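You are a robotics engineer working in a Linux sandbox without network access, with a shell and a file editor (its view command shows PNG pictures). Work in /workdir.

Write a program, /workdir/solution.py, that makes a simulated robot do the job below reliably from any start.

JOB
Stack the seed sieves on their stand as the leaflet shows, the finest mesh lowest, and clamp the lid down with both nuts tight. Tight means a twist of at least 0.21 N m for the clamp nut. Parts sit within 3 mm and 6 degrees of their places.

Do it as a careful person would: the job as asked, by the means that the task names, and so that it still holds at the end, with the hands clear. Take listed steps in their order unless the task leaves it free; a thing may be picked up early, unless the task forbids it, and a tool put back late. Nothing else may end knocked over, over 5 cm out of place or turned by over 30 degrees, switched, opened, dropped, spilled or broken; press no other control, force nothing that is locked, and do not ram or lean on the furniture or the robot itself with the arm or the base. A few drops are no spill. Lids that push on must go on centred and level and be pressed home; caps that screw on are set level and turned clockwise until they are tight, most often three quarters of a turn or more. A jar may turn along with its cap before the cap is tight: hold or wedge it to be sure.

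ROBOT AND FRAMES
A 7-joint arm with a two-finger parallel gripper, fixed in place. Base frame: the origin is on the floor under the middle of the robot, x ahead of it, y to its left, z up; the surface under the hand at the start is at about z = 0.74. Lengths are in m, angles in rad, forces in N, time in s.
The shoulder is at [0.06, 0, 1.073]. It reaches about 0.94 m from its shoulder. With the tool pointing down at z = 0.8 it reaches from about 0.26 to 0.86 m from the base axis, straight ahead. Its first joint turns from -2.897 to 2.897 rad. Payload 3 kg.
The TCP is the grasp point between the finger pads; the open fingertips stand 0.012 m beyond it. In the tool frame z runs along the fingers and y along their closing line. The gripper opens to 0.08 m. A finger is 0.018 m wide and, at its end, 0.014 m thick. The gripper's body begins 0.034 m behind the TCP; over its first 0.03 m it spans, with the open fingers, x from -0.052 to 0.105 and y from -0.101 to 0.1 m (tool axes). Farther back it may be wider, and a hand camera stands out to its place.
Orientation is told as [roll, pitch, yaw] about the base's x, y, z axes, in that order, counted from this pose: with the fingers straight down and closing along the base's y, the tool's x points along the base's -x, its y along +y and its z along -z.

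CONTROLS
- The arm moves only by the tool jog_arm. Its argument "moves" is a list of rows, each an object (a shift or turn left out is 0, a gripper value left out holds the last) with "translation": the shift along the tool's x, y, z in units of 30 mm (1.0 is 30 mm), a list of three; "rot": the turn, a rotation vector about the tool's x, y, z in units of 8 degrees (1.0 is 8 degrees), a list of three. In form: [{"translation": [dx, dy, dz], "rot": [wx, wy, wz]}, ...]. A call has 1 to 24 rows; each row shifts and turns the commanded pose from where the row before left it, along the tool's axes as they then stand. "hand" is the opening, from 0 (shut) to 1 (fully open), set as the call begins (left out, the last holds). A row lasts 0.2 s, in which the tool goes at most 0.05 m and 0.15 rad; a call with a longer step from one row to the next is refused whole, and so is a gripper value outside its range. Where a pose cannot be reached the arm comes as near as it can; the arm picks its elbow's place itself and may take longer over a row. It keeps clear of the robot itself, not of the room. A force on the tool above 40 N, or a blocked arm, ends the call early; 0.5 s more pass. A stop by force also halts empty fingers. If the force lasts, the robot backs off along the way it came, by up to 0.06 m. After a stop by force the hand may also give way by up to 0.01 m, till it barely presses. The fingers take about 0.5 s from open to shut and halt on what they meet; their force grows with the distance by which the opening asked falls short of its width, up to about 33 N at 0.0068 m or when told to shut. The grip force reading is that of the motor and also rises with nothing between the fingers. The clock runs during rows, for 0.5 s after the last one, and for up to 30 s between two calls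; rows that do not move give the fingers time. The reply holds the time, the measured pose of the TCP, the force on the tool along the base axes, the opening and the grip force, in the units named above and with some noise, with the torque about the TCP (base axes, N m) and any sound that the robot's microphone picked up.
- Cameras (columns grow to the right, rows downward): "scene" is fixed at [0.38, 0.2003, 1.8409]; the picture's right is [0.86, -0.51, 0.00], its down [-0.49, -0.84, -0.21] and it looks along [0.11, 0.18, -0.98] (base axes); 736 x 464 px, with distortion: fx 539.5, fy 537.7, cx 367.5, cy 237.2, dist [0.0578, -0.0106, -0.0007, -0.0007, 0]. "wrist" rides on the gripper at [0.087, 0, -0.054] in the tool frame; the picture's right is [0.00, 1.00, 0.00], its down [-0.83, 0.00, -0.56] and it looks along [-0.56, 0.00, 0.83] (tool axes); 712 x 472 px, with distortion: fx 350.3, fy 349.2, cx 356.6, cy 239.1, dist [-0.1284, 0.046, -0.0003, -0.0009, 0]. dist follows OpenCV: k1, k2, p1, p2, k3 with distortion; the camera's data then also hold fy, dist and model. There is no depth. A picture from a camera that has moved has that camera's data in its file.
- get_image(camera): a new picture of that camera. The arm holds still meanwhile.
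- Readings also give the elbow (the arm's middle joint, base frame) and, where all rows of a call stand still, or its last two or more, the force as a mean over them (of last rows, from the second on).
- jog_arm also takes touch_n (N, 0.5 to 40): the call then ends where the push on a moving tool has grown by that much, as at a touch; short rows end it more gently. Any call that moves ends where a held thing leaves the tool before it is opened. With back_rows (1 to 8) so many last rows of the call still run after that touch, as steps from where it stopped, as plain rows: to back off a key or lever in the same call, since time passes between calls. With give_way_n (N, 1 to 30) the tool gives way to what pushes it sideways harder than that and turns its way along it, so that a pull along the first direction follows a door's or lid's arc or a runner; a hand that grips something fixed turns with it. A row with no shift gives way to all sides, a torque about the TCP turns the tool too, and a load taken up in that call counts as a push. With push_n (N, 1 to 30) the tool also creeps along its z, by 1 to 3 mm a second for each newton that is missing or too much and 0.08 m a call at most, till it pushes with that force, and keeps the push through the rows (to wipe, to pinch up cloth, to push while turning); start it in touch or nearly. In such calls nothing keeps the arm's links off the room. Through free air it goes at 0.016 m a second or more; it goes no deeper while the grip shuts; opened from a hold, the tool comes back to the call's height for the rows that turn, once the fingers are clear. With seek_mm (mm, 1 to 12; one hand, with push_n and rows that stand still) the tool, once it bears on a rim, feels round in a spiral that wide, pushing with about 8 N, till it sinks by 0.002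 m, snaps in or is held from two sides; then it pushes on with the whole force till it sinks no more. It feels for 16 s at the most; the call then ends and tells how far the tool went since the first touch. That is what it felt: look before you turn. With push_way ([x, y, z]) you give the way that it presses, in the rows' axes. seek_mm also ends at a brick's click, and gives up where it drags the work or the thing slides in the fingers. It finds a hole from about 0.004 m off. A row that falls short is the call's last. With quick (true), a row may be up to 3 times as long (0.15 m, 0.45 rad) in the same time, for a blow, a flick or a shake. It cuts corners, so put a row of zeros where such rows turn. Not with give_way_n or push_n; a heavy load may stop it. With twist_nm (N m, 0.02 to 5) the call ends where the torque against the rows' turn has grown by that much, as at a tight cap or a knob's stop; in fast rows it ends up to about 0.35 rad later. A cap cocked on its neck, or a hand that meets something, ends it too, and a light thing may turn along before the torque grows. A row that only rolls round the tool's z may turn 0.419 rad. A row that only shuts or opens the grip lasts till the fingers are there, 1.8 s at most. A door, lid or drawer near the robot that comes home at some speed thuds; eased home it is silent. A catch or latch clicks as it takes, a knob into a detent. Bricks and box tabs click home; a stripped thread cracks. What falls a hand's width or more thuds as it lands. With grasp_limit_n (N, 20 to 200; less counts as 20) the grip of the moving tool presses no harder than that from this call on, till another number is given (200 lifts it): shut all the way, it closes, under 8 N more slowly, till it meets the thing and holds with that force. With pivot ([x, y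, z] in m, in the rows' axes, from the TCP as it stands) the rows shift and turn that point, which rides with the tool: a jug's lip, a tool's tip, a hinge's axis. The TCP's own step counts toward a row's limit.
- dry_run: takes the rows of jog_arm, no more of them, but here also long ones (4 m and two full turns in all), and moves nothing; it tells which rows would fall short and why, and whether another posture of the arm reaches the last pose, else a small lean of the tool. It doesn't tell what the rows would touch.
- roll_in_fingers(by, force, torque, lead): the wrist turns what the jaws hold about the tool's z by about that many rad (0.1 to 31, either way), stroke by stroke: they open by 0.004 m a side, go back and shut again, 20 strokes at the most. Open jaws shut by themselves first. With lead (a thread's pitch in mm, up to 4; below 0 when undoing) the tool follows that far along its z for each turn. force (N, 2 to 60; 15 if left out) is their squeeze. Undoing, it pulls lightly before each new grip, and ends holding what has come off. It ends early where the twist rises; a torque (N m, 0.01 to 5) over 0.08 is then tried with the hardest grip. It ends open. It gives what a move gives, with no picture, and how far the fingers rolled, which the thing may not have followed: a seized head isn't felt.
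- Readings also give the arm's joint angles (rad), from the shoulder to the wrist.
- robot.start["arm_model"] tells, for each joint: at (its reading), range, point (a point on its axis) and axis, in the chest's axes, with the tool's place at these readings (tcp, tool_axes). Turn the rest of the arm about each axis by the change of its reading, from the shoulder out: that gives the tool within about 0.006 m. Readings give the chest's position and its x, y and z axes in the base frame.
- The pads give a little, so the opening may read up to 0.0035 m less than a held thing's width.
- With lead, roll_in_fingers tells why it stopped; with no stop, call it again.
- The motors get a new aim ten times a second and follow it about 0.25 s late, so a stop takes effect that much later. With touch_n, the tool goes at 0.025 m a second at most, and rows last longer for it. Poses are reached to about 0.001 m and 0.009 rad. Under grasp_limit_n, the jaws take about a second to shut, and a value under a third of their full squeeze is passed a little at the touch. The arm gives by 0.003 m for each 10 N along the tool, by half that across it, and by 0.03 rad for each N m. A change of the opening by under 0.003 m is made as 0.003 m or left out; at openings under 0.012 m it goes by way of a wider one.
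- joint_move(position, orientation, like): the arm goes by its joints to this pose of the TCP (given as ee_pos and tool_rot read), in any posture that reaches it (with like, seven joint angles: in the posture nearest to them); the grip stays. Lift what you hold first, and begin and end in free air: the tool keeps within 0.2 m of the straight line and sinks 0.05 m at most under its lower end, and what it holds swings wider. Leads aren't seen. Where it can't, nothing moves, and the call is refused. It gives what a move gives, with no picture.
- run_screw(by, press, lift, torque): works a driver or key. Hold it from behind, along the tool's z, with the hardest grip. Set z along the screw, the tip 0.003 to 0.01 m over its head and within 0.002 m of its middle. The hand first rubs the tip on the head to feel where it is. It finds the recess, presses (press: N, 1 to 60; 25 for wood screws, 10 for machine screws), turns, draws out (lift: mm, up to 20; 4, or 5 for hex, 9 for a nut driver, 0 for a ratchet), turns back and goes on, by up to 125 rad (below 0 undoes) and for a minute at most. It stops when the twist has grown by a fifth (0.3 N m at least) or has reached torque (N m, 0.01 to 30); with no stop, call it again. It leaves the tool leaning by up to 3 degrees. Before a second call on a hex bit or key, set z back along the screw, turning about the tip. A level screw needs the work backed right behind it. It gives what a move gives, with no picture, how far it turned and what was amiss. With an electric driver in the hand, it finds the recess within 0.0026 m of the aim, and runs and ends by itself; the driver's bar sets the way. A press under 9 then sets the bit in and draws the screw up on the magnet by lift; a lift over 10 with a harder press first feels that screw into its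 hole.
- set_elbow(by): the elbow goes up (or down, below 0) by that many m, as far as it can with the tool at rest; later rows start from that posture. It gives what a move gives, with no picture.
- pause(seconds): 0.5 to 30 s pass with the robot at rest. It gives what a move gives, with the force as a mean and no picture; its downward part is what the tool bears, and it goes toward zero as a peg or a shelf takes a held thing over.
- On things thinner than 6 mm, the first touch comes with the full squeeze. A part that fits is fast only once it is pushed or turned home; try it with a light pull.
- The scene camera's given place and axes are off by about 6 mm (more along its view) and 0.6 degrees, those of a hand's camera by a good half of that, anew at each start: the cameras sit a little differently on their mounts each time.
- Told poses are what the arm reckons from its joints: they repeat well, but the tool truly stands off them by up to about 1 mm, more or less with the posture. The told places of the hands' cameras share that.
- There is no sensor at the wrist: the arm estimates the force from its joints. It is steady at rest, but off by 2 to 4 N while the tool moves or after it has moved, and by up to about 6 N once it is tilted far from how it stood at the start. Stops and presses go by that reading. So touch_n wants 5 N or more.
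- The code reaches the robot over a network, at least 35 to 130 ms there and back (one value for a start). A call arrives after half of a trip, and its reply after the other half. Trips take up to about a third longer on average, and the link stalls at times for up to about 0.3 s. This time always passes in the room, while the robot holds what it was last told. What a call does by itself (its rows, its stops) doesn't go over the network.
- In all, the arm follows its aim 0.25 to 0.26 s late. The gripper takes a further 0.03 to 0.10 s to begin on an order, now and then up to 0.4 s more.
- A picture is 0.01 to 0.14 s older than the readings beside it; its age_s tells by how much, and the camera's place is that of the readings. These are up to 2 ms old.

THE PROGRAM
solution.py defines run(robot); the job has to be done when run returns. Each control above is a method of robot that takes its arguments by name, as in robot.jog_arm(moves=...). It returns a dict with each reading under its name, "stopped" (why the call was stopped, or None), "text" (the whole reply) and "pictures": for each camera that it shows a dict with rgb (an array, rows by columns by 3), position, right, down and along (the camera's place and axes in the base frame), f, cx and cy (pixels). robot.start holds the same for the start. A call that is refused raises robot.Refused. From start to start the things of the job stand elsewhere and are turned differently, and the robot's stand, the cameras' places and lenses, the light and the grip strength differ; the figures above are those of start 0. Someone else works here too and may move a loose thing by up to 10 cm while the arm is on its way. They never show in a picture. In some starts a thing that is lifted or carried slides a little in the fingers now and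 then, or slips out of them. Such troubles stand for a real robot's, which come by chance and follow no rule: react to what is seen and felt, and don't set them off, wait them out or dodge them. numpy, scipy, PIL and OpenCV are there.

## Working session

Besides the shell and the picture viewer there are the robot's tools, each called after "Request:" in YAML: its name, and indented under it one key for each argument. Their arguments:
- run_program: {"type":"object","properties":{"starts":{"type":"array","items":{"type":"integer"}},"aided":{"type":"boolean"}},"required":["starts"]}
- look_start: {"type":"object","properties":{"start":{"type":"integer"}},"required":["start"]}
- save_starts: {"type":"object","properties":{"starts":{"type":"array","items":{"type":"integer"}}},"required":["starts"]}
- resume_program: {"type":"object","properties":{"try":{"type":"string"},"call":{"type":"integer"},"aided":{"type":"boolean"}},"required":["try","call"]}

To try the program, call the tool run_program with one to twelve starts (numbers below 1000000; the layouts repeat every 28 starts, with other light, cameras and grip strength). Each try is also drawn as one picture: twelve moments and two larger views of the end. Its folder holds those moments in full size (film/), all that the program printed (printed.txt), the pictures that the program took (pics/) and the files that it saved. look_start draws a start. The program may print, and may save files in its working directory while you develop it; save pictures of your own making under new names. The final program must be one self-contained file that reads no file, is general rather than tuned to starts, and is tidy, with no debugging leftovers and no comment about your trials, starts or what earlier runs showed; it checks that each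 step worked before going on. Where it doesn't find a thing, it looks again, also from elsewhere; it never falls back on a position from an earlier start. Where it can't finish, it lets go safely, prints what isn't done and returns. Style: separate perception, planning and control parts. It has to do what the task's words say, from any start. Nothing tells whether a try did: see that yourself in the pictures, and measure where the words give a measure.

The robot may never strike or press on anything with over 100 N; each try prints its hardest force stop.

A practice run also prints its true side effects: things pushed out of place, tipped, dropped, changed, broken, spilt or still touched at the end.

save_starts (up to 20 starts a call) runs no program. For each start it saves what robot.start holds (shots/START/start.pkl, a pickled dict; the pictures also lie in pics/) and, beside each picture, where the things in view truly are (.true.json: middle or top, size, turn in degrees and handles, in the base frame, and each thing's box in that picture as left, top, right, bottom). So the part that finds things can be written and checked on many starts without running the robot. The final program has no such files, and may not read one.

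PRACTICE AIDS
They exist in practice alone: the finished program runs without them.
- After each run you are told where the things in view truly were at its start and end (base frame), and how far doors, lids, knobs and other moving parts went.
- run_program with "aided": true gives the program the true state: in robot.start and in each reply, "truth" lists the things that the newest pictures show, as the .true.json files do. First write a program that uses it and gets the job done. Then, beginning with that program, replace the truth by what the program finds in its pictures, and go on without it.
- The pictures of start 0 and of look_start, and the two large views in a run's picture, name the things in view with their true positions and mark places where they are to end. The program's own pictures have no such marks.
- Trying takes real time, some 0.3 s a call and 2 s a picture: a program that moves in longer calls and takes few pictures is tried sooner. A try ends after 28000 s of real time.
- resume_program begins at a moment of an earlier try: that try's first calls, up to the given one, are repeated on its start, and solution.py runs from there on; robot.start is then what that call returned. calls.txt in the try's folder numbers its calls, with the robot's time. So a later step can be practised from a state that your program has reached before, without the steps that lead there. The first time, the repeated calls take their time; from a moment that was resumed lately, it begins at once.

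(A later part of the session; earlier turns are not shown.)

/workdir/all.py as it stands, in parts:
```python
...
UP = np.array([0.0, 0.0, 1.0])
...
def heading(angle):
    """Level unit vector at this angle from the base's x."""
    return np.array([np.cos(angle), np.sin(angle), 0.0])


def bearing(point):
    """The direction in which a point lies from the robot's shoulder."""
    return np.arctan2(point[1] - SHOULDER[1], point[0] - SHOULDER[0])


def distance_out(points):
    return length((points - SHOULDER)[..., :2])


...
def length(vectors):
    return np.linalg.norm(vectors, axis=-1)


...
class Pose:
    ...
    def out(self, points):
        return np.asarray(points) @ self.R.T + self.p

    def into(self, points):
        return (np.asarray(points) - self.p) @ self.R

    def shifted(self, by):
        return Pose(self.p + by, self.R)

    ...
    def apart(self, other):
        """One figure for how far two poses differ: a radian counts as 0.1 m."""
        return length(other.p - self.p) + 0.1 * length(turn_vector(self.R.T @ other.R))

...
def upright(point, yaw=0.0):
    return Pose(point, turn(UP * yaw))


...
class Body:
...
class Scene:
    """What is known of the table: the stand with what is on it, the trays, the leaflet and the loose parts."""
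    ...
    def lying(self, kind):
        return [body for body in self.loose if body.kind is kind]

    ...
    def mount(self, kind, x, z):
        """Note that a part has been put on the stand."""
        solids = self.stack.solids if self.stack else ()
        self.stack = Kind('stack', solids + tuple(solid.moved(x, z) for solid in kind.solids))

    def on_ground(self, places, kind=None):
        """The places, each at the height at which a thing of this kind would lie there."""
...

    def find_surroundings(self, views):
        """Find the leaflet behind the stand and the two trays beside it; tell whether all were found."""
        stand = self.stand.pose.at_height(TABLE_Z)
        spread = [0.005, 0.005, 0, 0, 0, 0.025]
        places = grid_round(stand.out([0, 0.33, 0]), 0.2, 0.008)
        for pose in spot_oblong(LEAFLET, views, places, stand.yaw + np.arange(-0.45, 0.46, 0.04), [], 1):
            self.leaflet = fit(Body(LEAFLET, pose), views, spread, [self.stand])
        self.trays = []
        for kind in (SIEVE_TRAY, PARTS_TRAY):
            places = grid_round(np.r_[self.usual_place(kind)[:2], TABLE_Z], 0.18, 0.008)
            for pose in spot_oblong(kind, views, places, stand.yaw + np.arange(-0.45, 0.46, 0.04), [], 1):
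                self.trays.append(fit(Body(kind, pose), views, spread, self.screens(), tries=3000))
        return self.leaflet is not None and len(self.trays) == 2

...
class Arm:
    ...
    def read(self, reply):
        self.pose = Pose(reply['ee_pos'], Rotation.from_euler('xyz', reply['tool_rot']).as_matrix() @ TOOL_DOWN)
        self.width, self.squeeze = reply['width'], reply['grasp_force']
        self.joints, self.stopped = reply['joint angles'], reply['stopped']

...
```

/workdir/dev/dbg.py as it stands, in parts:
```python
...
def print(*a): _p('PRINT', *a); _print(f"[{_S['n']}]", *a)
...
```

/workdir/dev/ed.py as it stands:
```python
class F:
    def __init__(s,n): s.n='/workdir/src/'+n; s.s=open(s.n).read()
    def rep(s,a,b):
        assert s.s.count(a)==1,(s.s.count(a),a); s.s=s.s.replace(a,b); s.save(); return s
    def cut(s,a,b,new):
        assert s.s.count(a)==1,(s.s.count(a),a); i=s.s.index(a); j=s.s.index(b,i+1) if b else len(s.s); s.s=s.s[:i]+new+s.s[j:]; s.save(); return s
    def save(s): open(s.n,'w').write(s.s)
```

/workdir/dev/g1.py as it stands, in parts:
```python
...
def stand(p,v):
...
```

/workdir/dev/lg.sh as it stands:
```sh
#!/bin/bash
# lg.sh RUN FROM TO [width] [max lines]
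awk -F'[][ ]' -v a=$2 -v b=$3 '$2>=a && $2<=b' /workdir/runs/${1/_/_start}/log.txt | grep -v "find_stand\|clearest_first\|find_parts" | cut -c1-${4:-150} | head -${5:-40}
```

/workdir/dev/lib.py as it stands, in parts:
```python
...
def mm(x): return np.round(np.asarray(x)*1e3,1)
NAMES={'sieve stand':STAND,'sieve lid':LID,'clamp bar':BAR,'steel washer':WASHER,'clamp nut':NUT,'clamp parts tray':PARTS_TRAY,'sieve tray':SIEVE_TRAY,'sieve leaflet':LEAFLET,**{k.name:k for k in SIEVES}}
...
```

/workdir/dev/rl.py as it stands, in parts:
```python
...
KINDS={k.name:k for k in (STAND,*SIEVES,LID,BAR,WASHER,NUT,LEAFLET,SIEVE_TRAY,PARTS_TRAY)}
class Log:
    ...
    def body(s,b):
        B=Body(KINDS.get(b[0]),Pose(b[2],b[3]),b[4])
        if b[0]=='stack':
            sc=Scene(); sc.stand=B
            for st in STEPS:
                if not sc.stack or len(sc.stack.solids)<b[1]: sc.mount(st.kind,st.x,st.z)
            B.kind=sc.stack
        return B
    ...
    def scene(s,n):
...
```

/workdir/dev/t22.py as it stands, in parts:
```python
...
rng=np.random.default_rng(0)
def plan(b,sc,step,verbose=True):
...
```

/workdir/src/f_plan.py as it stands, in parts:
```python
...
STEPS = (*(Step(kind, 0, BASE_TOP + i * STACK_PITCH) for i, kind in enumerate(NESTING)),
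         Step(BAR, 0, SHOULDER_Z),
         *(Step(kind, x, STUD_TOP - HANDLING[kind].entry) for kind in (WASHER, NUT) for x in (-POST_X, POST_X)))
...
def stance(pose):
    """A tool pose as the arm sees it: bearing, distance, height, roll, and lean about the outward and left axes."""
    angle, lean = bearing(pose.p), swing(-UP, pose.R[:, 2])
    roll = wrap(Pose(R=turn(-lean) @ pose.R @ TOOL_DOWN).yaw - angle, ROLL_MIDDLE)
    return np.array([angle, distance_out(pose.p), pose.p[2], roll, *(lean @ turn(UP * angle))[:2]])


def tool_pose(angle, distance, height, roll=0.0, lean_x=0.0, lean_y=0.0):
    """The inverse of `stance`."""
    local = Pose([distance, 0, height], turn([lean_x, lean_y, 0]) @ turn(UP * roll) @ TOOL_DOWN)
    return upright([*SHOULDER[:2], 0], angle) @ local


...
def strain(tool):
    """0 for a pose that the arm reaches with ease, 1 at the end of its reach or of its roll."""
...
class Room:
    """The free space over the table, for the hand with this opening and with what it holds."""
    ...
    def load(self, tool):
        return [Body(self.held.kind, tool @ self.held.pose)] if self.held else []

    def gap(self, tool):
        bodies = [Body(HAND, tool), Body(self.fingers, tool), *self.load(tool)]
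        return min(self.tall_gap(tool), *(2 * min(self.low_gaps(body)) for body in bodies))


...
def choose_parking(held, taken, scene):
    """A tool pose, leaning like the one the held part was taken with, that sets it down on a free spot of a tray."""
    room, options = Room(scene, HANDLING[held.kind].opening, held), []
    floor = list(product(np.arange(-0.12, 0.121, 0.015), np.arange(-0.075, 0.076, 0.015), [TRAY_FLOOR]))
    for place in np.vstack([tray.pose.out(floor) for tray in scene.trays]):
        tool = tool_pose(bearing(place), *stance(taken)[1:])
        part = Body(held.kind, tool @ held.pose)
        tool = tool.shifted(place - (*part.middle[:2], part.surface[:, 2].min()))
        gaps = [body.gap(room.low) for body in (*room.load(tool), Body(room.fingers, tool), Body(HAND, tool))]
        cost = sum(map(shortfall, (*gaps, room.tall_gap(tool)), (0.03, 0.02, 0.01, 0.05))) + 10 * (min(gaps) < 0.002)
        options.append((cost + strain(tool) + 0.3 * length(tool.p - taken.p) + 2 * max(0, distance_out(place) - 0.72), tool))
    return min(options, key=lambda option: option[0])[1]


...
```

Request:
run_program:
  starts: [76,80,77,104,108]
  aided: true

```text
start 76: the program ran to its end; ended at 202 s after 100 calls; force stops 0; side effects: none; picture: runs/031_start76/film.png
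truly, at the start (base frame, m): sieve stand middle [0.517, 0.332, 0.846], turned -54.0 degrees; catch pan middle [0.498, 0.544, 0.76], turned -52.0 degrees; blue sieve middle [0.283, 0.643, 0.76], turned -52.0 degrees; green sieve middle [0.434, 0.627, 0.76], turned -52.0 degrees; yellow sieve middle [0.411, 0.477, 0.76], turned -52.0 degrees; orange sieve middle [0.37, 0.71, 0.76], turned -52.0 degrees; red sieve middle [0.347, 0.56, 0.76], turned -52.0 degrees; sieve lid middle [0.685, 0.255, 0.758], turned -171.0 degrees; clamp bar middle [0.698, 0.073, 0.758], turned -52.0 degrees; steel washer middle [0.767, 0.114, 0.754], turned -52.0 degrees; steel washer middle [0.804, 0.066, 0.754], turned -52.0 degrees; clamp nut middle [0.837, 0.179, 0.752], turned -14.0 degrees; clamp nut middle [0.938, 0.096, 0.747], turned 128.0 degrees; sieve tray middle [0.39, 0.593, 0.744], turned -52.0 degrees
truly, at the end (base frame, m): sieve stand middle [0.517, 0.332, 0.846], turned -55.0 degrees; catch pan middle [0.498, 0.544, 0.76], turned -52.0 degrees; blue sieve middle [0.283, 0.643, 0.76], turned -52.0 degrees; green sieve middle [0.434, 0.627, 0.76], turned -52.0 degrees; yellow sieve middle [0.411, 0.477, 0.76], turned -52.0 degrees; orange sieve middle [0.37, 0.71, 0.76], turned -52.0 degrees; red sieve middle [0.347, 0.56, 0.76], turned -52.0 degrees; sieve lid middle [0.685, 0.255, 0.758], turned -171.0 degrees; clamp bar middle [0.698, 0.073, 0.758], turned -52.0 degrees; steel washer middle [0.767, 0.114, 0.754], turned -52.0 degrees; steel washer middle [0.804, 0.066, 0.754], turned -52.0 degrees; clamp nut middle [0.478, 0.386, 0.954], turned -12.0 degrees; clamp nut middle [0.555, 0.278, 0.954], turned 154.0 degrees
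[60] Attempt 1 to place the right nut: the right nut had to be set down for a straighter grip.
[99] The sieves are stacked and the lid is clamped down with both nuts tight.

start 80: the program ran to its end; ended at 198 s after 94 calls; force stops 0; side effects: none; picture: runs/031_start80/film.png
truly, at the start (base frame, m): sieve stand middle [0.545, -0.079, 0.846], turned -103.0 degrees; catch pan middle [0.679, 0.09, 0.76], turned -89.0 degrees; blue sieve middle [0.566, 0.298, 0.76], turned -89.0 degrees; green sieve middle [0.668, 0.395, 0.756], turned 90.0 degrees; yellow sieve middle [0.569, 0.088, 0.76], turned -89.0 degrees; orange sieve middle [0.676, 0.3, 0.76], turned -89.0 degrees; red sieve middle [0.567, 0.193, 0.76], turned -89.0 degrees; sieve lid middle [0.675, -0.243, 0.758], turned 178.0 degrees; clamp bar middle [0.556, -0.407, 0.758], turned -89.0 degrees; steel washer middle [0.636, -0.415, 0.754], turned -89.0 degrees; steel washer middle [0.637, -0.475, 0.754], turned -89.0 degrees; clamp nut middle [0.758, -0.528, 0.75], turned 11.0 degrees; clamp nut middle [0.707, -0.351, 0.752], turned -2.0 degrees; sieve tray middle [0.622, 0.194, 0.744], turned -89.0 degrees; clamp parts tray middle [0.63, -0.356, 0.746], turned -89.0 degrees
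truly, at the end (base frame, m): sieve stand middle [0.545, -0.079, 0.846], turned -103.0 degrees; catch pan middle [0.679, 0.09, 0.76], turned -89.0 degrees; blue sieve middle [0.566, 0.298, 0.76], turned -89.0 degrees; green sieve middle [0.668, 0.395, 0.756], turned 90.0 degrees; yellow sieve middle [0.569, 0.088, 0.76], turned -89.0 degrees; orange sieve middle [0.676, 0.3, 0.76], turned -89.0 degrees; red sieve middle [0.567, 0.193, 0.76], turned -89.0 degrees; sieve lid middle [0.675, -0.243, 0.758], turned 178.0 degrees; clamp bar middle [0.556, -0.407, 0.758], turned -89.0 degrees; steel washer middle [0.636, -0.415, 0.754], turned -89.0 degrees; steel washer middle [0.637, -0.475, 0.754], turned -89.0 degrees; clamp nut middle [0.53, -0.143, 0.954], turned 56.0 degrees; clamp nut middle [0.559, -0.014, 0.954], turned 13.0 degrees
[55] Attempt 1 to place the right nut: the right nut had to be set down for a straighter grip.
[93] The sieves are stacked and the lid is clamped down with both nuts tight.

start 77: the program ran to its end; ended at 214 s after 104 calls; force stops 0; side effects: none; picture: runs/031_start77/film.png
truly, at the start (base frame, m): sieve stand middle [0.605, 0.334, 0.846], turned -49.0 degrees; catch pan middle [0.561, 0.519, 0.76], turned 42.0 degrees; blue sieve middle [0.352, 0.647, 0.76], turned -55.0 degrees; green sieve middle [0.502, 0.623, 0.76], turned -55.0 degrees; yellow sieve middle [0.471, 0.474, 0.76], turned -55.0 degrees; orange sieve middle [0.443, 0.709, 0.76], turned -55.0 degrees; red sieve middle [0.248, 0.504, 0.755], turned -31.0 degrees; sieve lid middle [0.78, 0.137, 0.758], turned 35.0 degrees; clamp bar middle [0.735, 0.025, 0.758], turned -57.0 degrees; steel washer middle [0.807, 0.06, 0.754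], turned -57.0 degrees; steel washer middle [0.84, 0.01, 0.754], turned -57.0 degrees; clamp nut middle [0.895, 0.183, 0.747], turned 104.0 degrees; clamp nut middle [0.926, 0.061, 0.752], turned 168.0 degrees
truly, at the end (base frame, m): sieve stand middle [0.605, 0.334, 0.846], turned -49.0 degrees; catch pan middle [0.561, 0.519, 0.76], turned 42.0 degrees; blue sieve middle [0.352, 0.647, 0.76], turned -55.0 degrees; green sieve middle [0.502, 0.623, 0.76], turned -55.0 degrees; yellow sieve middle [0.471, 0.474, 0.76], turned -55.0 degrees; orange sieve middle [0.443, 0.709, 0.76], turned -55.0 degrees; red sieve middle [0.248, 0.504, 0.755], turned -31.0 degrees; sieve lid middle [0.78, 0.137, 0.758], turned 35.0 degrees; clamp bar middle [0.735, 0.025, 0.758], turned -57.0 degrees; steel washer middle [0.807, 0.06, 0.754], turned -57.0 degrees; steel washer middle [0.84, 0.01, 0.754], turned -57.0 degrees; clamp nut middle [0.562, 0.384, 0.954], turned -48.0 degrees; clamp nut middle [0.648, 0.285, 0.954], turned -162.0 degrees
[63] Attempt 1 to place the right nut: the right nut had to be set down for a straighter grip.
[103] The sieves are stacked and the lid is clamped down with both nuts tight.

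start 104: the program ran to its end; ended at 248 s after 122 calls; force stops 0; side effects: none; picture: runs/031_start104/film.png
truly, at the start (base frame, m): sieve stand middle [0.517, 0.332, 0.846], turned -54.0 degrees; catch pan middle [0.498, 0.544, 0.76], turned -52.0 degrees; blue sieve middle [0.283, 0.643, 0.76], turned -52.0 degrees; green sieve middle [0.434, 0.627, 0.76], turned -52.0 degrees; yellow sieve middle [0.411, 0.477, 0.76], turned -52.0 degrees; orange sieve middle [0.37, 0.71, 0.76], turned -52.0 degrees; red sieve middle [0.347, 0.56, 0.76], turned -52.0 degrees; sieve lid middle [0.685, 0.255, 0.758], turned -171.0 degrees; clamp bar middle [0.698, 0.073, 0.758], turned -52.0 degrees; steel washer middle [0.767, 0.114, 0.754], turned -52.0 degrees; steel washer middle [0.804, 0.066, 0.754], turned -52.0 degrees; clamp nut middle [0.837, 0.179, 0.752], turned -14.0 degrees; clamp nut middle [0.938, 0.096, 0.747], turned 128.0 degrees; clamp parts tray middle [0.727, 0.158, 0.746], turned -52.0 degrees
truly, at the end (base frame, m): sieve stand middle [0.516, 0.332, 0.846], turned -55.0 degrees; catch pan middle [0.498, 0.544, 0.76], turned -52.0 degrees; blue sieve middle [0.283, 0.643, 0.76], turned -52.0 degrees; green sieve middle [0.434, 0.627, 0.76], turned -52.0 degrees; yellow sieve middle [0.411, 0.477, 0.76], turned -52.0 degrees; orange sieve middle [0.37, 0.71, 0.76], turned -52.0 degrees; red sieve middle [0.347, 0.56, 0.76], turned -52.0 degrees; sieve lid middle [0.685, 0.255, 0.758], turned -171.0 degrees; clamp bar middle [0.698, 0.073, 0.758], turned -52.0 degrees; steel washer middle [0.767, 0.114, 0.754], turned -52.0 degrees; steel washer middle [0.804, 0.066, 0.754], turned -52.0 degrees; clamp nut middle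 [0.478, 0.385, 0.954], turned -12.0 degrees; clamp nut middle [0.555, 0.278, 0.954], turned 89.0 degrees
[62] Attempt 1 to place the right nut: the right nut had to be set down for a straighter grip.
[84] Attempt 2 to place the right nut: the nut does not lie where it was seen.
[121] The sieves are stacked and the lid is clamped down with both nuts tight.

start 108: the program ran to its end; ended at 208 s after 101 calls; force stops 0; side effects: none; picture: runs/031_start108/film.png
truly, at the start (base frame, m): sieve stand middle [0.545, -0.079, 0.846], turned -103.0 degrees; catch pan middle [0.679, 0.09, 0.76], turned -89.0 degrees; blue sieve middle [0.566, 0.298, 0.76], turned -89.0 degrees; green sieve middle [0.668, 0.395, 0.756], turned 90.0 degrees; yellow sieve middle [0.569, 0.088, 0.76], turned -89.0 degrees; orange sieve middle [0.676, 0.3, 0.76], turned -89.0 degrees; red sieve middle [0.567, 0.193, 0.76], turned -89.0 degrees; sieve lid middle [0.675, -0.243, 0.758], turned 178.0 degrees; clamp bar middle [0.556, -0.407, 0.758], turned -89.0 degrees; steel washer middle [0.636, -0.416, 0.754], turned -89.0 degrees; steel washer middle [0.637, -0.476, 0.754], turned -89.0 degrees; clamp nut middle [0.758, -0.528, 0.75], turned 11.0 degrees; clamp nut middle [0.707, -0.351, 0.752], turned -2.0 degrees; sieve tray middle [0.622, 0.194, 0.744], turned -89.0 degrees
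truly, at the end (base frame, m): sieve stand middle [0.545, -0.079, 0.846], turned -103.0 degrees; catch pan middle [0.679, 0.09, 0.76], turned -89.0 degrees; blue sieve middle [0.566, 0.298, 0.76], turned -89.0 degrees; green sieve middle [0.668, 0.395, 0.756], turned 90.0 degrees; yellow sieve middle [0.569, 0.088, 0.76], turned -89.0 degrees; orange sieve middle [0.676, 0.3, 0.76], turned -89.0 degrees; red sieve middle [0.567, 0.193, 0.76], turned -89.0 degrees; sieve lid middle [0.675, -0.243, 0.758], turned 178.0 degrees; clamp bar middle [0.556, -0.407, 0.758], turned -89.0 degrees; steel washer middle [0.636, -0.416, 0.754], turned -89.0 degrees; steel washer middle [0.637, -0.476, 0.754], turned -89.0 degrees; clamp nut middle [0.53, -0.143, 0.954], turned 13.0 degrees; clamp nut middle [0.56, -0.014, 0.954], turned 10.0 degrees
[58] Attempt 1 to place the right nut: the right nut had to be set down for a straighter grip.
[100] The sieves are stacked and the lid is clamped down with both nuts tight.
```

```bash
cd /workdir/dev && for r in 76 80 104 108; do echo == $r; grep -B9 -A2 "PARK" ../runs/031_start$r/log.txt | grep -v "match_in\|INSTALL\|TROUBLE\|PARK" | tail -7 | cut -c1-140; done; ./lg.sh 031_104 62 100 140 30 | grep "track\|TROU"; grep find_parts ../runs/031_start104/log.txt | sed 's/lid.*clam[^;]*;//; s/; wash.*//'
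```

```text
== 76
[46 99s]   f22 track_part nut m0.48 d[0.3 0.  0.4] r[ 16. -33.  -0.] ERR [ 0.1 -0.9  1. ] tilt 5|0
[46 99s]   grasp (array([ 0.107,  0.884,  0.761,  2.951, -0.082, -0.66 ]), 'z', 21.0)
[51 108s]   feel: before [0.2 0.  0.2] end-goal [0.2 0.  0.4] [-0.  5.  3.] j3 0.024 False
[52 109s] jog_arm [939.5  94.6 762.1] w 27.1 F [2.3, -0.9, 0.5] 
[54 111s]   f23 in_hand nut m0.42 d[ 0.   0.  -0.4] r[0. 0. 0.] ERR [-0.2 -0.7 -0.1] tilt 5|0
[54 111s]   f24 in_hand nut m0.51 d[1.3 0.2 0.3] r[-16.  95.  -0.] ERR [ 0.2 -0.9  0.5] tilt 2|0
[58 120s]   feel: before [-0.3  0.1 -0.5] end-goal [-0.2 -0.1  8.1] [-0. -0.  0.] j3 -0.066 True
== 80
[43 98s]   grasp None
[43 98s]   grasp (array([-0.645,  0.871,  0.762,  3.02 , -0.008, -0.544]), 'z', 18.0)
[47 107s]   feel: before [ 0.2 -0.4 -0.5] end-goal [ 0.3 -0.1 -0.3] [0. 6. 2.] j3 0.026 False
[48 108s] jog_arm [ 756.3 -524.9  762. ] w 26.5 F [-0.1, -2.2, 0.5] 
[50 110s]   f23 in_hand nut m0.52 d[ 0.   0.  -1.4] r[0. 0. 0.] ERR [ 0.3  1.  -1.4] tilt 15|19
[50 110s]   f24 in_hand nut m0.69 d[ 1.8 -0.2 -1.4] r[ -6. -27.   0.] ERR [1.1 0.4 0.7] tilt 17|19
[53 117s]   feel: before [ 0.3 -0.6 -0.5] end-goal [ 0.9 -0.9  7.2] [ 0.  4. -2.] j3 -0.005 True
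== 104
[48 98s]   f25 track_part nut m0.52 d[-2.4 -0.9 -0.7] r[-93. 154.  -0.] ERR [-2.  -0.3 -0.8] tilt 8|0
[48 98s]   grasp (array([ 0.11 ,  0.883,  0.761,  3.181, -0.077, -0.631]), 'z', 21.0)
[53 106s]   feel: before [-0.4 -0.1 -0.4] end-goal [-0.4 -0.2  0.6] [-1.  3. -4.] j3 -0.016 False
[54 108s] jog_arm [937.4  97.  761.9] w 25.3 F [-3.2, -0.6, 0.7] 
[56 110s]   f26 in_hand nut m0.35 d[ 0.   0.  -5.6] r[0. 0. 0.] ERR [-4.2 -0.5 -6.1] tilt 8|3
[56 110s]   f27 in_hand nut m0.55 d[ 6.1  0.2 -2.2] r[23. 96. -0.] ERR [-1.3  0.  -0.7] tilt 5|3
[60 118s]   feel: before [ 0.1 -0.1  0.7] end-goal [-0.3  0.4  6.8] [ 2.  1. -0.] j3 -0.061 True
== 108
[46 99s]   grasp None
[46 99s]   grasp (array([-0.647,  0.871,  0.761,  3.125, -0.016, -0.522]), 'z', 18.0)
[50 108s]   feel: before [-0.7 -0.4  0.1] end-goal [-0.5  0.2 -0. ] [-0. -2. -3.] j3 0.019 False
[51 110s] jog_arm [ 754.7 -524.9  760.7] w 27.3 F [3.2, 0.2, 3.1] 
[53 112s]   f23 in_hand nut m0.52 d[0.  0.  0.9] r[0. 0. 0.] ERR [ 0.   0.6 -0.2] tilt 16|20
[53 112s]   f24 in_hand nut m0.65 d[ 0.8 -0.2 -0.5] r[-15.   5.   0.] ERR [0.6 0.5 0.7] tilt 16|20
[56 126s]   feel: before [-0.9 -0.4  0.1] end-goal [-1.  -0.8  8.1] [-1. -0.  2.] j3 -0.016 True
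[62 122s] TROUBLE the right nut had to be set down for a straighter grip
[82 172s]   f32 track_part nut m0.60 d[ 1.  -0.1 -0.4] r[-118.  -57.   -0.] ERR [-0.7 -0.8  0.2] tilt 3|0
[84 174s]   f33 track_part nut m0.33 d[ 0.1  0.1 -0.2] r[ 3. -0.  0.] ERR [ 28.4 -28.8  -0. ] tilt 3|0
[84 174s] TROUBLE the nut does not lie where it was seen
[16 20s]   find_parts  nut 0.65 [836. 178. 743.]; nut 0.59 [937.  95. 739.]
[78 148s]   find_parts  nut 0.58 [824. 101. 745.]
[97 196s]   find_parts  nut 0.67 [786. 139. 744.]
```

```bash
cd /workdir/dev && sed -i 's/0.3 \* length(tool.p - taken.p)/length(tool.p - taken.p)/' ../src/f_plan.py && python3 t22.py | awk 'NR%3==0' | cut -c1-120; cat > scenes.py <<'E'
from rl import *
import os
S={}
for d in sorted(glob.glob('/workdir/runs/0[23]*/log.pkl')):
    n=d.split('/')[-2].replace('start',''); k=int(n[4:])%28
    if n[:3] not in('020','021','028','029','030'): continue
    D=pickle.load(open(d,'rb')); L=Log.__new__(Log); L.d=D; L.fits=D['fits']
    ns=[f['n'] for f in L.fits if f['who']=='find_surroundings']
    if not ns: continue
    sc=L.scene(ns[0]); parts=[]
    for i,f in enumerate(L.fits):
        if f['who']=='track_part' and L.fits[min(i+1,len(L.fits)-1)]['who']=='in_hand': parts.append(f['end'])
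    S[n]=dict(k=k,fixed=[(b.kind.name,0,b.pose.p,b.pose.R,0) for b in (sc.stand,sc.leaflet,*sc.trays)],parts=parts)
pickle.dump(S,open('/workdir/data/scenes.cases','wb')); print(len(S),sorted(set(range(28))-{s['k'] for s in S.values()}))
E
python3 scenes.py; cat > t23.py <<'E'
from t22 import *
S=pickle.load(open('/workdir/data/scenes.cases','rb')); LL=Log.__new__(Log)
for n,s in list({s['k']:(n,s) for n,s in S.items()}.values())[int(sys.argv[1])::2]:
    sc=Scene(); sc.stand,sc.leaflet,*sc.trays=[LL.body(b) for b in s['fixed']]; P=[LL.body(b) for b in s['parts']]
    for st in STEPS:
        c=[b for b in P if b.kind is st.kind and b not in sc.loose]
        if c: sc.loose.append(c[0])
    for st in STEPS:
        if sc.lying(st.kind):
            b=sc.lying(st.kind)[0]; r=plan(b,sc,st,False); sc.loose.remove(b)
            if r: print(n,st,r,flush=True)
        sc.mount(st.kind,st.x,st.z)
E
python3 t23.py 0 & python3 t23.py 1; wait
```

```text
030_76 t1 st[ 0.11  0.88  0.76  2.96 -0.11 -0.64] s0.90 mid[-7.8  0.   8.5] park[-274.  126.   74.]  1s
030_77 t1 st[ 0.07  0.87  0.77  2.96 -0.09 -0.59] s0.22 mid[-6.3  0.   9.6] park[290. -44.  74.]  2s
030_77 t1 st[ 0.07  0.87  0.77  2.63 -0.39 -0.59] s0.65 mid[-7.1  0.   9.1] park[291. -28.  75.]  1s
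030_80 t2 st[-0.65  0.87  0.76  3.11  0.07 -0.63] s0.56 mid[-3.4 -0.  10.5] park[316. 201.  76.]  3s
030_80 t2 st[-0.65  0.87  0.76  3.12 -0.02 -0.53] s0.82 mid[ 0.9 -0.   8.9] park[305. 105.  71.]  5s
36 [12, 14, 16, 19]
030_77 the right nut t1 st[ 0.07  0.87  0.77  2.97 -0.11 -0.59] s0.26 mid[-6.3  0.   9.6] park[286.  32.  74.]  1s
```

```bash
cd /workdir/dev && python3 - <<'E'
from ed import *
f=F('f_plan.py')
f.rep('''    for place in np.vstack([tray.pose.out(floor) for tray in scene.trays]):
        tool = tool_pose(bearing(place), *stance(taken)[1:])
''','''    for place, turned in product(np.vstack([tray.pose.out(floor) for tray in scene.trays]), (0, -1.2, 1.2)):
        tool = upright((0, 0, 0), turned + bearing(place) - bearing(taken.p)) @ taken
''')
f.rep("        options.append((cost + strain(tool) + length(tool.p - taken.p) + 2 * max(0, distance_out(place) - 0.72), tool))","        options.append((cost + strain(tool) + tool.apart(taken) + 2 * max(0, distance_out(place) - 0.72), tool))")
E
python3 t22.py | cut -c1-120 | awk 'NR%2'; cat > t24.py <<'E'
from t22 import *
S=pickle.load(open('/workdir/data/scenes.cases','rb')); LL=Log.__new__(Log); N=0
for n,s in list({s['k']:(n,s) for n,s in S.items()}.values())[int(sys.argv[1])::2]:
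    sc=Scene(); sc.stand,sc.leaflet,*sc.trays=[LL.body(b) for b in s['fixed']]; P=[LL.body(b) for b in s['parts']]
    for st in STEPS:
        c=[b for b in P if b.kind is st.kind and b not in sc.loose]
        if c: sc.loose.append(c[0])
    for st in STEPS:
        if sc.lying(st.kind):
            b=sc.lying(st.kind)[0]; p0=b.pose
            for k in range(2):
              for tr in range(50):
                b.pose=upright(sc.on_ground(p0.p+heading(rng.uniform(0,6.28))*rng.uniform(.04,.1))[0],p0.yaw); R=Room(sc,0,but=b)
                if min(b.gap(R.low),b.gap(R.tall))>.005 and all(Body(t.kind,t.pose.shifted(UP*-.0052 if b.pose.p[2]>.742 else UP*0)).gap(b.surface)>0 for t in sc.trays):
                    r=plan(b,sc,st,False); N+=1
                    if r and ('NONE' in r or 'False' in r): print(n,st,'d%.2f'%distance_out(b.pose.p),mm(sc.stand.pose.into(b.pose.p))[:2].round(),'leaf',mm(sc.leaflet.pose.into(b.pose.p))[:2].round(),r[:4],r[-28:] if 'False' in r else '',flush=True)
                    break
            sc.loose.remove(b)
        sc.mount(st.kind,st.x,st.z)
print(N)
E
timeout 550 python3 t24.py 0 & timeout 550 python3 t24.py 1; wait
```

```text
030_76 t1 st[ 0.11  0.88  0.76  3.12  0.04 -0.65] s0.96 mid[-7.8  0.   8.5] park[277. 131.  75.]  2s
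030_76 t1 st[ 0.11  0.88  0.76  2.96 -0.11 -0.64] s0.90 mid[-7.8  0.   8.5] park[-182.   99.   74.]  3s
030_76 t2 st[ 0.11  0.88  0.76  3.14  0.01 -0.61] s0.79 mid[-2.1 -0.  13.3] park[304.  12.  76.]  5s
030_77 t1 st[ 0.07  0.87  0.77  2.95 -0.04 -0.57] s0.22 mid[-5.5  0.  10.1] place  1s
030_77 t1 st[ 0.07  0.87  0.77  2.63 -0.39 -0.59] s0.65 mid[-7.1  0.   9.1] park[291. -28.  75.]  3s
030_80 t2 st[-0.65  0.87  0.76  3.02 -0.07 -0.56] s0.55 mid[0.  0.  8.9] park[-194.   83.   73.]  5s
030_80 t2 st[-0.65  0.87  0.76  3.09  0.02 -0.55] s0.68 mid[-2.3  0.  10.8] park[306. 106.  76.]  5s
030_80 t2 st[-0.65  0.87  0.76  3.12 -0.02 -0.53] s0.82 mid[ 0.9 -0.   8.9] park[-198.   97.   72.]  5s
030_86 the clamp bar d0.52 [ 304. -134.] leaf [ 297. -399.] NONE 
030_86 the clamp bar d0.52 [ 289. -130.] leaf [ 282. -397.] NONE 
030_85 the right nut d0.93 [411. 271.] leaf [435. -83.] NONE 
030_88 the clamp bar d0.47 [322. -81.] leaf [ 439. -418.] NONE 
028_59 the clamp bar d0.68 [285.  34.] leaf [ 184. -332.] NONE 
030_88 the left nut d0.93 [493. 350.] leaf [570.  27.] NONE 
028_61 the clamp bar d0.52 [ 336. -135.] leaf [ 343. -437.] NONE 
028_61 the clamp bar d0.61 [317. -24.] leaf [ 323. -326.] NONE 
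028_62 the clamp bar d0.55 [342. -55.] leaf [ 334. -454.] NONE 
028_65 the clamp bar d0.55 [ 339. -108.] leaf [ 350. -462.] NONE 
029_66 the clamp bar d0.57 [340. -92.] leaf [ 426. -386.] NONE 
028_56 the clamp bar d0.57 [393. -86.] leaf [ 435. -442.] NONE 
028_56 the clamp bar d0.65 [326.  26.] leaf [ 381. -323.] NONE 
028_67 the clamp bar d0.45 [ 348. -148.] leaf [ 440. -392.] NONE 
028_71 the clamp bar d0.56 [398. -67.] leaf [ 312. -423.] NONE 
028_67 the left washer d0.69 [462.  64.] leaf [ 512. -163.] NONE 
028_73 the clamp bar d0.65 [322.  -3.] leaf [ 172. -322.] NONE 
030_77 the clamp bar d0.62 [ 314. -174.] leaf [ 312. -408.] NONE 
030_77 the left nut d0.90 [320. 158.] leaf [286. -77.] NONE 
030_80 the clamp bar d0.67 [303. 127.] leaf [ 240. -298.] NONE 
030_77 the right nut d0.96 [466. 137.] leaf [433. -84.] NONE 
030_77 the right nut d0.91 [424. 106.] leaf [ 394. -120.] NONE 
030_80 the left washer d0.84 [440. 243.] leaf [ 397. -213.] NONE 
030_79 the clamp bar d0.60 [281.  10.] leaf [ 208. -309.] NONE 
030_80 the left washer d0.82 [429. 222.] leaf [ 383. -231.] NONE 
030_82 the clamp bar d0.52 [ 329. -163.] leaf [ 275. -444.] NONE 
030_82 the clamp bar d0.51 [ 302. -150.] leaf [ 247. -432.] NONE 
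030_81 the clamp bar d0.50 [ 260. -112.] leaf [ 228. -460.] NONE 
239
260
```

```bash
cd /workdir/dev && cat > t25.py <<'E'
from rl import *
import re
for d in sorted(glob.glob('/workdir/runs/0[23]*/log.txt')):
    n=d.split('/')[-2].replace('start',''); t=open(d).read()
    if n[:3] in ('023','024','025','026','027'): continue
    M=re.findall(r'\[(\d+) \d+s\] TROUBLE the (?:(.*) does not lie where|fingers did not shut on the (.*))',t)
    if not M: continue
    D=pickle.load(open(d[:-3]+'pkl','rb')); L=Log.__new__(Log); L.d=D; L.fits=D['fits']
    for c,a,b in M:
        c=int(c); k=KINDS[a or b]; sc=L.scene(c); seen=[]
        for m,v in D['views'].items():
            T=v['truth']; T=T['things'] if isinstance(T,dict) else T
            for x in T:
                if m<c+22 and NAMES.get(x['name']) is k and x['centre'][2]<.765 and all(length(np.subtract(x['centre'],y[1]))>.004 for y in seen): seen.append((m,np.array(x['centre']),x['yaw']))
        if seen and seen[-1][0]>=c-3:
            new=seen[-1]; old=min(seen[:-1],key=lambda y:length(y[1]-new[1]))
            print(n,k.name,'by',mm(length(new[1]-old[1])),'d %.2f>%.2f'%(distance_out(old[1]),distance_out(new[1])),'z',old[1][2],new[1][2],'yaw',old[2],new[2],'stand',mm(sc.stand.pose.into(new[1]))[:2].round(),'leaf',mm(sc.leaflet.pose.into(new[1]))[:2].round())
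E
python3 t25.py
```

```text
028_61 blue sieve by 30.3 d 0.74>0.75 z 0.76 0.76 yaw -58.0 -57.0 stand [-389.  -18.] leaf [-382. -324.]
028_64 orange sieve by 40.2 d 0.85>0.84 z 0.76 0.76 yaw -78.0 -79.0 stand [-314.  197.] leaf [-305. -159.]
028_74 blue sieve by 12.0 d 0.61>0.62 z 0.755 0.755 yaw 152.0 152.0 stand [-372. -130.] leaf [-398. -527.]
029_66 yellow sieve by 27.5 d 0.68>0.71 z 0.76 0.76 yaw -56.0 -56.0 stand [-177.   26.] leaf [ -89. -258.]
030_79 lid by 5.4 d 0.58>0.57 z 0.758 0.758 yaw -81.0 -82.0 stand [157.  20.] leaf [  85. -288.]
030_82 blue sieve by 49.6 d 0.75>0.77 z 0.76 0.76 yaw -58.0 -58.0 stand [-360.   58.] leaf [-425. -256.]
030_86 catch pan by 30.8 d 0.71>0.69 z 0.76 0.76 yaw -49.0 -49.0 stand [-168.  100.] leaf [-198. -219.]
030_88 yellow sieve by 58.6 d 0.56>0.62 z 0.76 0.76 yaw -83.0 -80.0 stand [-201.  102.] leaf [ -98. -283.]
031_104 nut by 13.5 d 0.75>0.74 z 0.752 0.752 yaw 123.0 123.0 stand [314. 106.] leaf [ 353. -242.]
```

```bash
cd /workdir/dev && grep find_parts ../runs/030_start83/log.txt | sed 's/catc.*clam[^;]*;//'; ./lg.sh 030_83 238 275 150 14; ./lg.sh 030_79 215 224 150 8; python3 st.py 030 | cut -c1-200
```

```text
[12 16s]   find_parts lid 0.65 [ 543. -133.  748.]; red  0.61 [528. 344. 742.]; oran 0.56 [628. 456. 743.]; yell 0.64 [615. 241. 745.]; gree 0.59 [638. 354. 742.]; blue 0.57 [518. 448. 743.];  nut 0.59 [ 713. -220.  748.]; nut 0.52 [ 699. -356.  748.]; wash 0.33 [ 557. -366.  745.]; wash 0.28 [ 647. -349.  752.]
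[258 430s]   find_parts nut 0.53 [ 712. -222.  747.]; nut 0.48 [ 699. -358.  746.]; wash 0.32 [ 644. -347.  754.]; wash 0.30 [ 640. -286.  754.]
[239 396s]   f96 shows_in_place clamp bar m0.60 d[-0.5 -0.1  0.6] r[-7. -3. -0.] ERR [-0.3  0.7  0.4] tilt 0|0
[239 396s]   shows_in_place True
[239 396s] FETCH washer
[239 396s]   grasp (array([-0.634,  0.617,  0.758, -0.349,  0.   ,  0.   ]), 'z', 13.0)
[245 410s]   f97 track_part washer m0.03 d[ 0.8 -1.5  0.1] r[0. 0. 0.] ERR [-87.2 -25.1  -8.3] tilt 0|0
[245 410s]     fit_fallen washer 0.23 [ 560.5 -349.8  742.4] ERR [-84.5  -7.8 -11.6] tilt 25|0
[245 410s]     match_in 0.03
[245 410s] TROUBLE the washer does not lie where it was seen
[245 410s] PRINT Attempt 1 to place the left washer: the washer does not lie where it was seen.
[248 415s] RESCAN
[258 430s] FETCH washer
[258 430s]   grasp (array([-0.536,  0.679,  0.761,  0.524,  0.   ,  0.   ]), 'z', 7.0)
[262 448s]   f102 track_part washer m0.77 d[ 2.1  3.5 -0.2] r[0. 0. 0.] ERR [ 0.8 -1.1  1.2] tilt 0|0
[262 448s]     match_in 0.77
[220 381s]   f84 track_part lid m0.66 d[ 1.   0.3 -2. ] r[ 5. -9.  0.] ERR [ 1.   0.4 -1.3] tilt 1|0
[220 381s]     match_in 0.66
[220 381s]   grasp (array([-0.078,  0.628,  0.771, -0.173,  0.058,  0.285]), 'z', 26.0)
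[222 383s]   f85 track_part lid m0.32 d[ 0.1 -0.  -0.4] r[-0. -3.  0.] ERR [ 51.1 -14.7  -1.7] tilt 1|0
[222 383s]     fit_fallen lid 0.32 [686.1 -48.7 756.2] ERR [ 51.1 -14.7  -1.8] tilt 1|0
[222 383s]     match_in -0.03
[222 383s] TROUBLE the lid does not lie where it was seen
[222 383s] PRINT Attempt 1 to place the lid: the lid does not lie where it was seen.
030_76 {} []  cpu 128 pics 108
030_77 {} ['[232 384s] jog_arm heard: thud | stopped in row 7: the held thing left the tool; the commanded pose is now the', '[232 384s] TROUBLE the arm was stopped on its way (stopped in row 7: the h
030_78 {} []  cpu 71 pics 89
030_79 {} ['[143 253s] jog_arm heard: thud | stopped in row 4: the held thing left the tool; the commanded pose is now the', '[143 253s] TROUBLE the arm was stopped on its way (stopped in row 4: the h
030_80 {} ['slide clamp bar -2.8']  cpu 112 pics 99
030_81 {} []  cpu 74 pics 89
030_82 {'catch pan[30': 3} []  cpu 97 pics 97
030_83 {} ['slide green sieve 2.0', 'slide clamp bar -3.0']  cpu 86 pics 93
030_85 {'catch pan[26': 3} ['COMB washer[271']  cpu 79 pics 92
030_86 {'catch pan[46': 4} []  cpu 99 pics 97
030_88 {} ['slide green sieve -8.0', '[412 794s] jog_arm [ 770.3 -153.5  805.8] w 0.0 F stopped in row 7: the held thing left the tool; the commande']  cpu 103 pics 104
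030_97 {} []  cpu 75 pics 89
find_surroundinleaflet    n  12 m 0.63(030_83:f7)/0.77 exy 1.4/3.7(030_76:f7) ez -0.5/-0.5/-0.5
find_surroundinparts tray n  12 m 0.39(030_83:f9)/0.45 exy 1.2/3.1(030_76:f9) ez 0.5/0.5/0.5
find_surroundinsieve tray n  12 m 0.46(030_83:f8)/0.48 exy 1.0/5.7(030_86:f8) ez 0.0/0.5/0.5
in_hand1       clamp bar  n  37 m 0.42(030_88:f95)/0.60 exy 0.7/1.2(030_97:f91) ez -0.7/0.1/1.5
in_hand1       lid        n  36 m 0.31(030_76:f78)/0.55 exy 0.5/2.0(030_76:f78) ez -1.6/0.4/1.2
in_hand1       nut        n  69 m 0.32(030_88:f154)/0.65 exy 0.6/1.6(030_77:f139) ez -4.0/0.5/1.9
in_hand1       sieve      n 224 m 0.26(030_79:f12)/0.54 exy 0.7/1.9(030_97:f69) ez -2.4/-0.1/1.4
in_hand1       washer     n  72 m 0.41(030_76:f110)/0.52 exy 0.8/2.2(030_80:f115) ez -1.1/0.2/1.8
in_hand2       clamp bar  n  37 m 0.56(030_78:f90)/0.64 exy 0.7/1.3(030_78:f92) ez -0.9/-0.1/0.8
in_hand2       lid        n  36 m 0.48(030_80:f79)/0.56 exy 0.5/1.0(030_76:f81) ez -0.5/0.5/1.3
in_hand2       nut        n  69 m 0.43(030_88:f157)/0.65 exy 0.5/1.4(030_83:f148) ez -4.1/0.4/1.4
in_hand2       sieve      n 224 m 0.49(030_85:f66)/0.61 exy 0.6/1.9(030_97:f68) ez -2.5/-0.1/0.9
in_hand2       washer     n  72 m 0.42(030_76:f111)/0.52 exy 0.9/2.1(030_83:f110) ez -1.4/0.1/1.6
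refit_stand    stand      n 370 m 0.38(030_83:f30)/0.51 exy 0.7/2.4(030_83:f16) ez -1.7/-0.3/2.1
shows_in_place clamp bar  n  12 m 0.60(030_83:f96)/0.64 exy 0.7/2.3(030_97:f96) ez -0.1/0.5/1.2 dxy 1.0 dz 0.5/1.8 r 10
shows_in_place lid        n  12 m 0.55(030_77:f86)/0.57 exy 0.5/1.1(030_97:f86) ez 0.1/0.7/1.0 dxy 1.2 dz -0.1/1.0 r 9
shows_in_place nut        n  54 m 0.34(030_86:f164)/0.48 exy 0.6/2.3(030_88:f167) ez -1.2/0.9/2.1 dxy 1.5 dz -1.5/2.6 r 47
shows_in_place sieve      n  72 m 0.48(030_82:f66)/0.55 exy 0.8/1.5(030_88:f31) ez -0.8/-0.3/0.4 dxy 1.4 dz -1.4/0.4 r 19
shows_in_place washer     n  24 m 0.48(030_83:f123)/0.53 exy 0.6/1.1(030_76:f118) ez 0.2/1.1/1.6 dxy 1.3 dz 0.9/3.1 r 30
track_part     clamp bar  n  26 m 0.49(030_78:f87)/0.53 exy 0.6/1.6(030_83:f87) ez -1.6/-0.2/1.4
track_part     lid        n  26 m 0.32(030_79:f85)/0.66 exy 0.8/2.1(030_76:f76) ez -2.6/0.1/2.1
track_part     nut        n  66 m 0.35(030_88:f147)/0.56 exy 0.8/2.3(030_77:f187) ez -4.1/0.6/2.1
track_part     sieve      n 152 m 0.33(030_82:f29)/0.59 exy 0.7/2.0(030_97:f33) ez -4.3/-0.6/0.8
track_part     washer     n  49 m 0.03(030_83:f97)/0.75 exy 0.8/1.8(030_83:f103) ez -2.0/-0.3/1.8
```

```bash
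cd /workdir/dev && ./lg.sh 030_82 33 52 130 20 | grep -v "r\[0. 0. 0.\]"; echo; ./lg.sh 030_85 29 48 130 20 | grep -v "r\[0. 0. 0.\]"; echo;  ./lg.sh 030_86 49 70 130 22 | grep -v "r\[0. 0. 0.\]"
```

```text
[34 83s]   f18 in_hand catch pan m0.64 d[0.1 0.1 0.1] r[-4.  4. -0.] ERR [-0.2  0.4 -0.1] tilt 0|0
[34 83s]   f19 refit_stand stand m0.55 d[-0.7  1.2 -0.1] r[ 2. -1. -6.] ERR [-0.3  1.  -0.7] tilt 0|0
[38 89s]   f21 in_hand catch pan m0.66 d[ 0.  0. -0.] r[-0.  0. -0.] ERR [-0.3 -0.1 -0.6] tilt 0|1
[38 89s]   f22 refit_stand stand m0.49 d[ 0.5 -0.4  0.3] r[ 1. -5.  6.] ERR [-0.2  0.6 -0.4] tilt 0|0
[40 92s]   feel: before [ 0.  -1.2  0.1] end-goal [-0.2 -0.3  8.8] [ 2.  3. -3.] j3 -0.009 True
[41 92s]   f24 in_hand catch pan m0.64 d[-0. -0.  0.] r[1. 0. 0.] ERR [ 0.  -0.  -0.1] tilt 0|1
[43 95s]   feel: before [-0.4 -0.7  0.2] end-goal [ 0.1 -0.5  9.7] [ 2. -6. -5.] j3 -0.014 True
[44 95s]   f26 in_hand catch pan m0.67 d[ 0.2 -0.1 -0.1] r[ 3.  2. -0.] ERR [ 0.3  0.9 -0.5] tilt 1|1
[46 98s]   feel: before [ 0.5 -0.6  0.4] end-goal [ 0.3 -0.9  4.4] [-3. -2.  4.] j3 -0.007 True
[49 102s]   f27 shows_in_place catch pan m0.61 d[-0.   0.1 -0.2] r[-8. -2. -0.] ERR [ 0.1  0.9 -0.6] tilt 0|0
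[49 102s]   shows_in_place True
[49 102s] FETCH blue sieve
[49 102s]   grasp (array([ 1.284,  0.71 ,  0.768,  1.571,  0.025, -0.019]), 'z', 24.0)

[30 75s]   f15 in_hand catch pan m0.60 d[-0.  -0.   0.1] r[-1.  1. -0.] ERR [-0.   0.4 -0. ] tilt 0|0
[30 75s]   f16 refit_stand stand m0.54 d[-0.9  0.5  1.1] r[ 6. -4. -4.] ERR [-0.6  0.2  0.7] tilt 0|0
[32 80s]   f18 in_hand catch pan m0.65 d[ 0.  0. -0.] r[ 0.  0. -0.] ERR [-0.2 -0.   0.1] tilt 0|0
[32 80s]   f19 refit_stand stand m0.44 d[ 0.5 -0.4  0. ] r[ 4. -5.  3.] ERR [-0.3 -0.1  0.8] tilt 0|0
[34 84s]   feel: before [ 1.3 -0.7  1.2] end-goal [ 0.6 -0.3  7.3] [-1. -4.  1.] j3 -0.031 True
[35 84s]   f21 in_hand catch pan m0.66 d[ 0.1 -0.1 -0.1] r[ 6.  0. -0.] ERR [0.  0.6 0.3] tilt 1|1
[37 86s]   feel: before [ 0.9 -1.7 -0.5] end-goal [ 0.9 -1.4  9.1] [-1. -2.  1.] j3 -0.026 True
[40 90s]   feel: before [ 0.5 -0.9 -0.2] end-goal [ 0.7 -0.6  3.3] [-2. -2.  1.] j3 -0.024 True
[43 93s]   f24 shows_in_place catch pan m0.59 d[ 0.8  0.3 -0.9] r[-1. -4. -0.] ERR [-0.1  0.5 -0.1] tilt 0|0
[43 93s]   shows_in_place True
[43 93s] FETCH blue sieve
[43 93s]   grasp (array([ 0.861,  0.731,  0.768,  1.755,  0.032, -0.015]), 'z', 24.0)

[51 130s]   f21 in_hand catch pan m0.63 d[0.2 0.  0.2] r[-2.  8. -0.] ERR [-0.2  0.4 -0. ] tilt 1|0
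[51 130s]   f22 refit_stand stand m0.52 d[-1.1  0.2  0.6] r[ 7.  2. -4.] ERR [-0.4 -0.3  0.1] tilt 0|0
[55 136s]   f24 in_hand catch pan m0.66 d[ 0.   0.1 -0.1] r[ 1. -2. -0.] ERR [0.8 0.3 0.4] tilt 0|1
[55 136s]   f25 refit_stand stand m0.48 d[ 0.7 -0.1  0.2] r[ 6. -5.  6.] ERR [-0.3 -0.5  0.3] tilt 0|0
[57 139s]   feel: before [ 0.7 -0.1  0.6] end-goal [0.6 0.2 8.2] [2. 0. 2.] j3 0.024 True
[58 139s]   f27 in_hand catch pan m0.65 d[ 0.  -0.1 -0. ] r[ 1. -0. -0.] ERR [-0.3  0.1  0.4] tilt 0|1
[60 142s]   feel: before [0.4 0.1 0.2] end-goal [-0.2  0.6  7.3] [1. 0. 2.] j3 0.028 True
[61 142s]   f29 in_hand catch pan m0.67 d[-0.1 -0.   0.1] r[-1.  0.  0.] ERR [-0.2 -0.3  0.4] tilt 0|1
[63 145s]   feel: before [ 0.3  0.3 -0.1] end-goal [0.8 0.1 8.4] [0. 0. 1.] j3 0.03 True
[64 145s]   f31 in_hand catch pan m0.66 d[ 0.1 -0.  -0.1] r[ 1.  0. -0.] ERR [ 0.3 -0.2 -0.6] tilt 0|1
[66 148s]   feel: before [ 0.3 -0.1 -0.5] end-goal [1.  0.6 4.1] [ 1. -0.  1.] j3 0.031 True
[69 152s]   f32 shows_in_place catch pan m0.62 d[ 0.1 -0.2 -0.3] r[-4. -2.  0.] ERR [ 0.2 -0.1 -0.1] tilt 0|0
[69 152s]   shows_in_place True
[69 152s] FETCH blue sieve
[69 152s]   grasp (array([ 1.401,  0.686,  0.768,  1.755,  0.02 , -0.028]), 'z', 24.0)
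```

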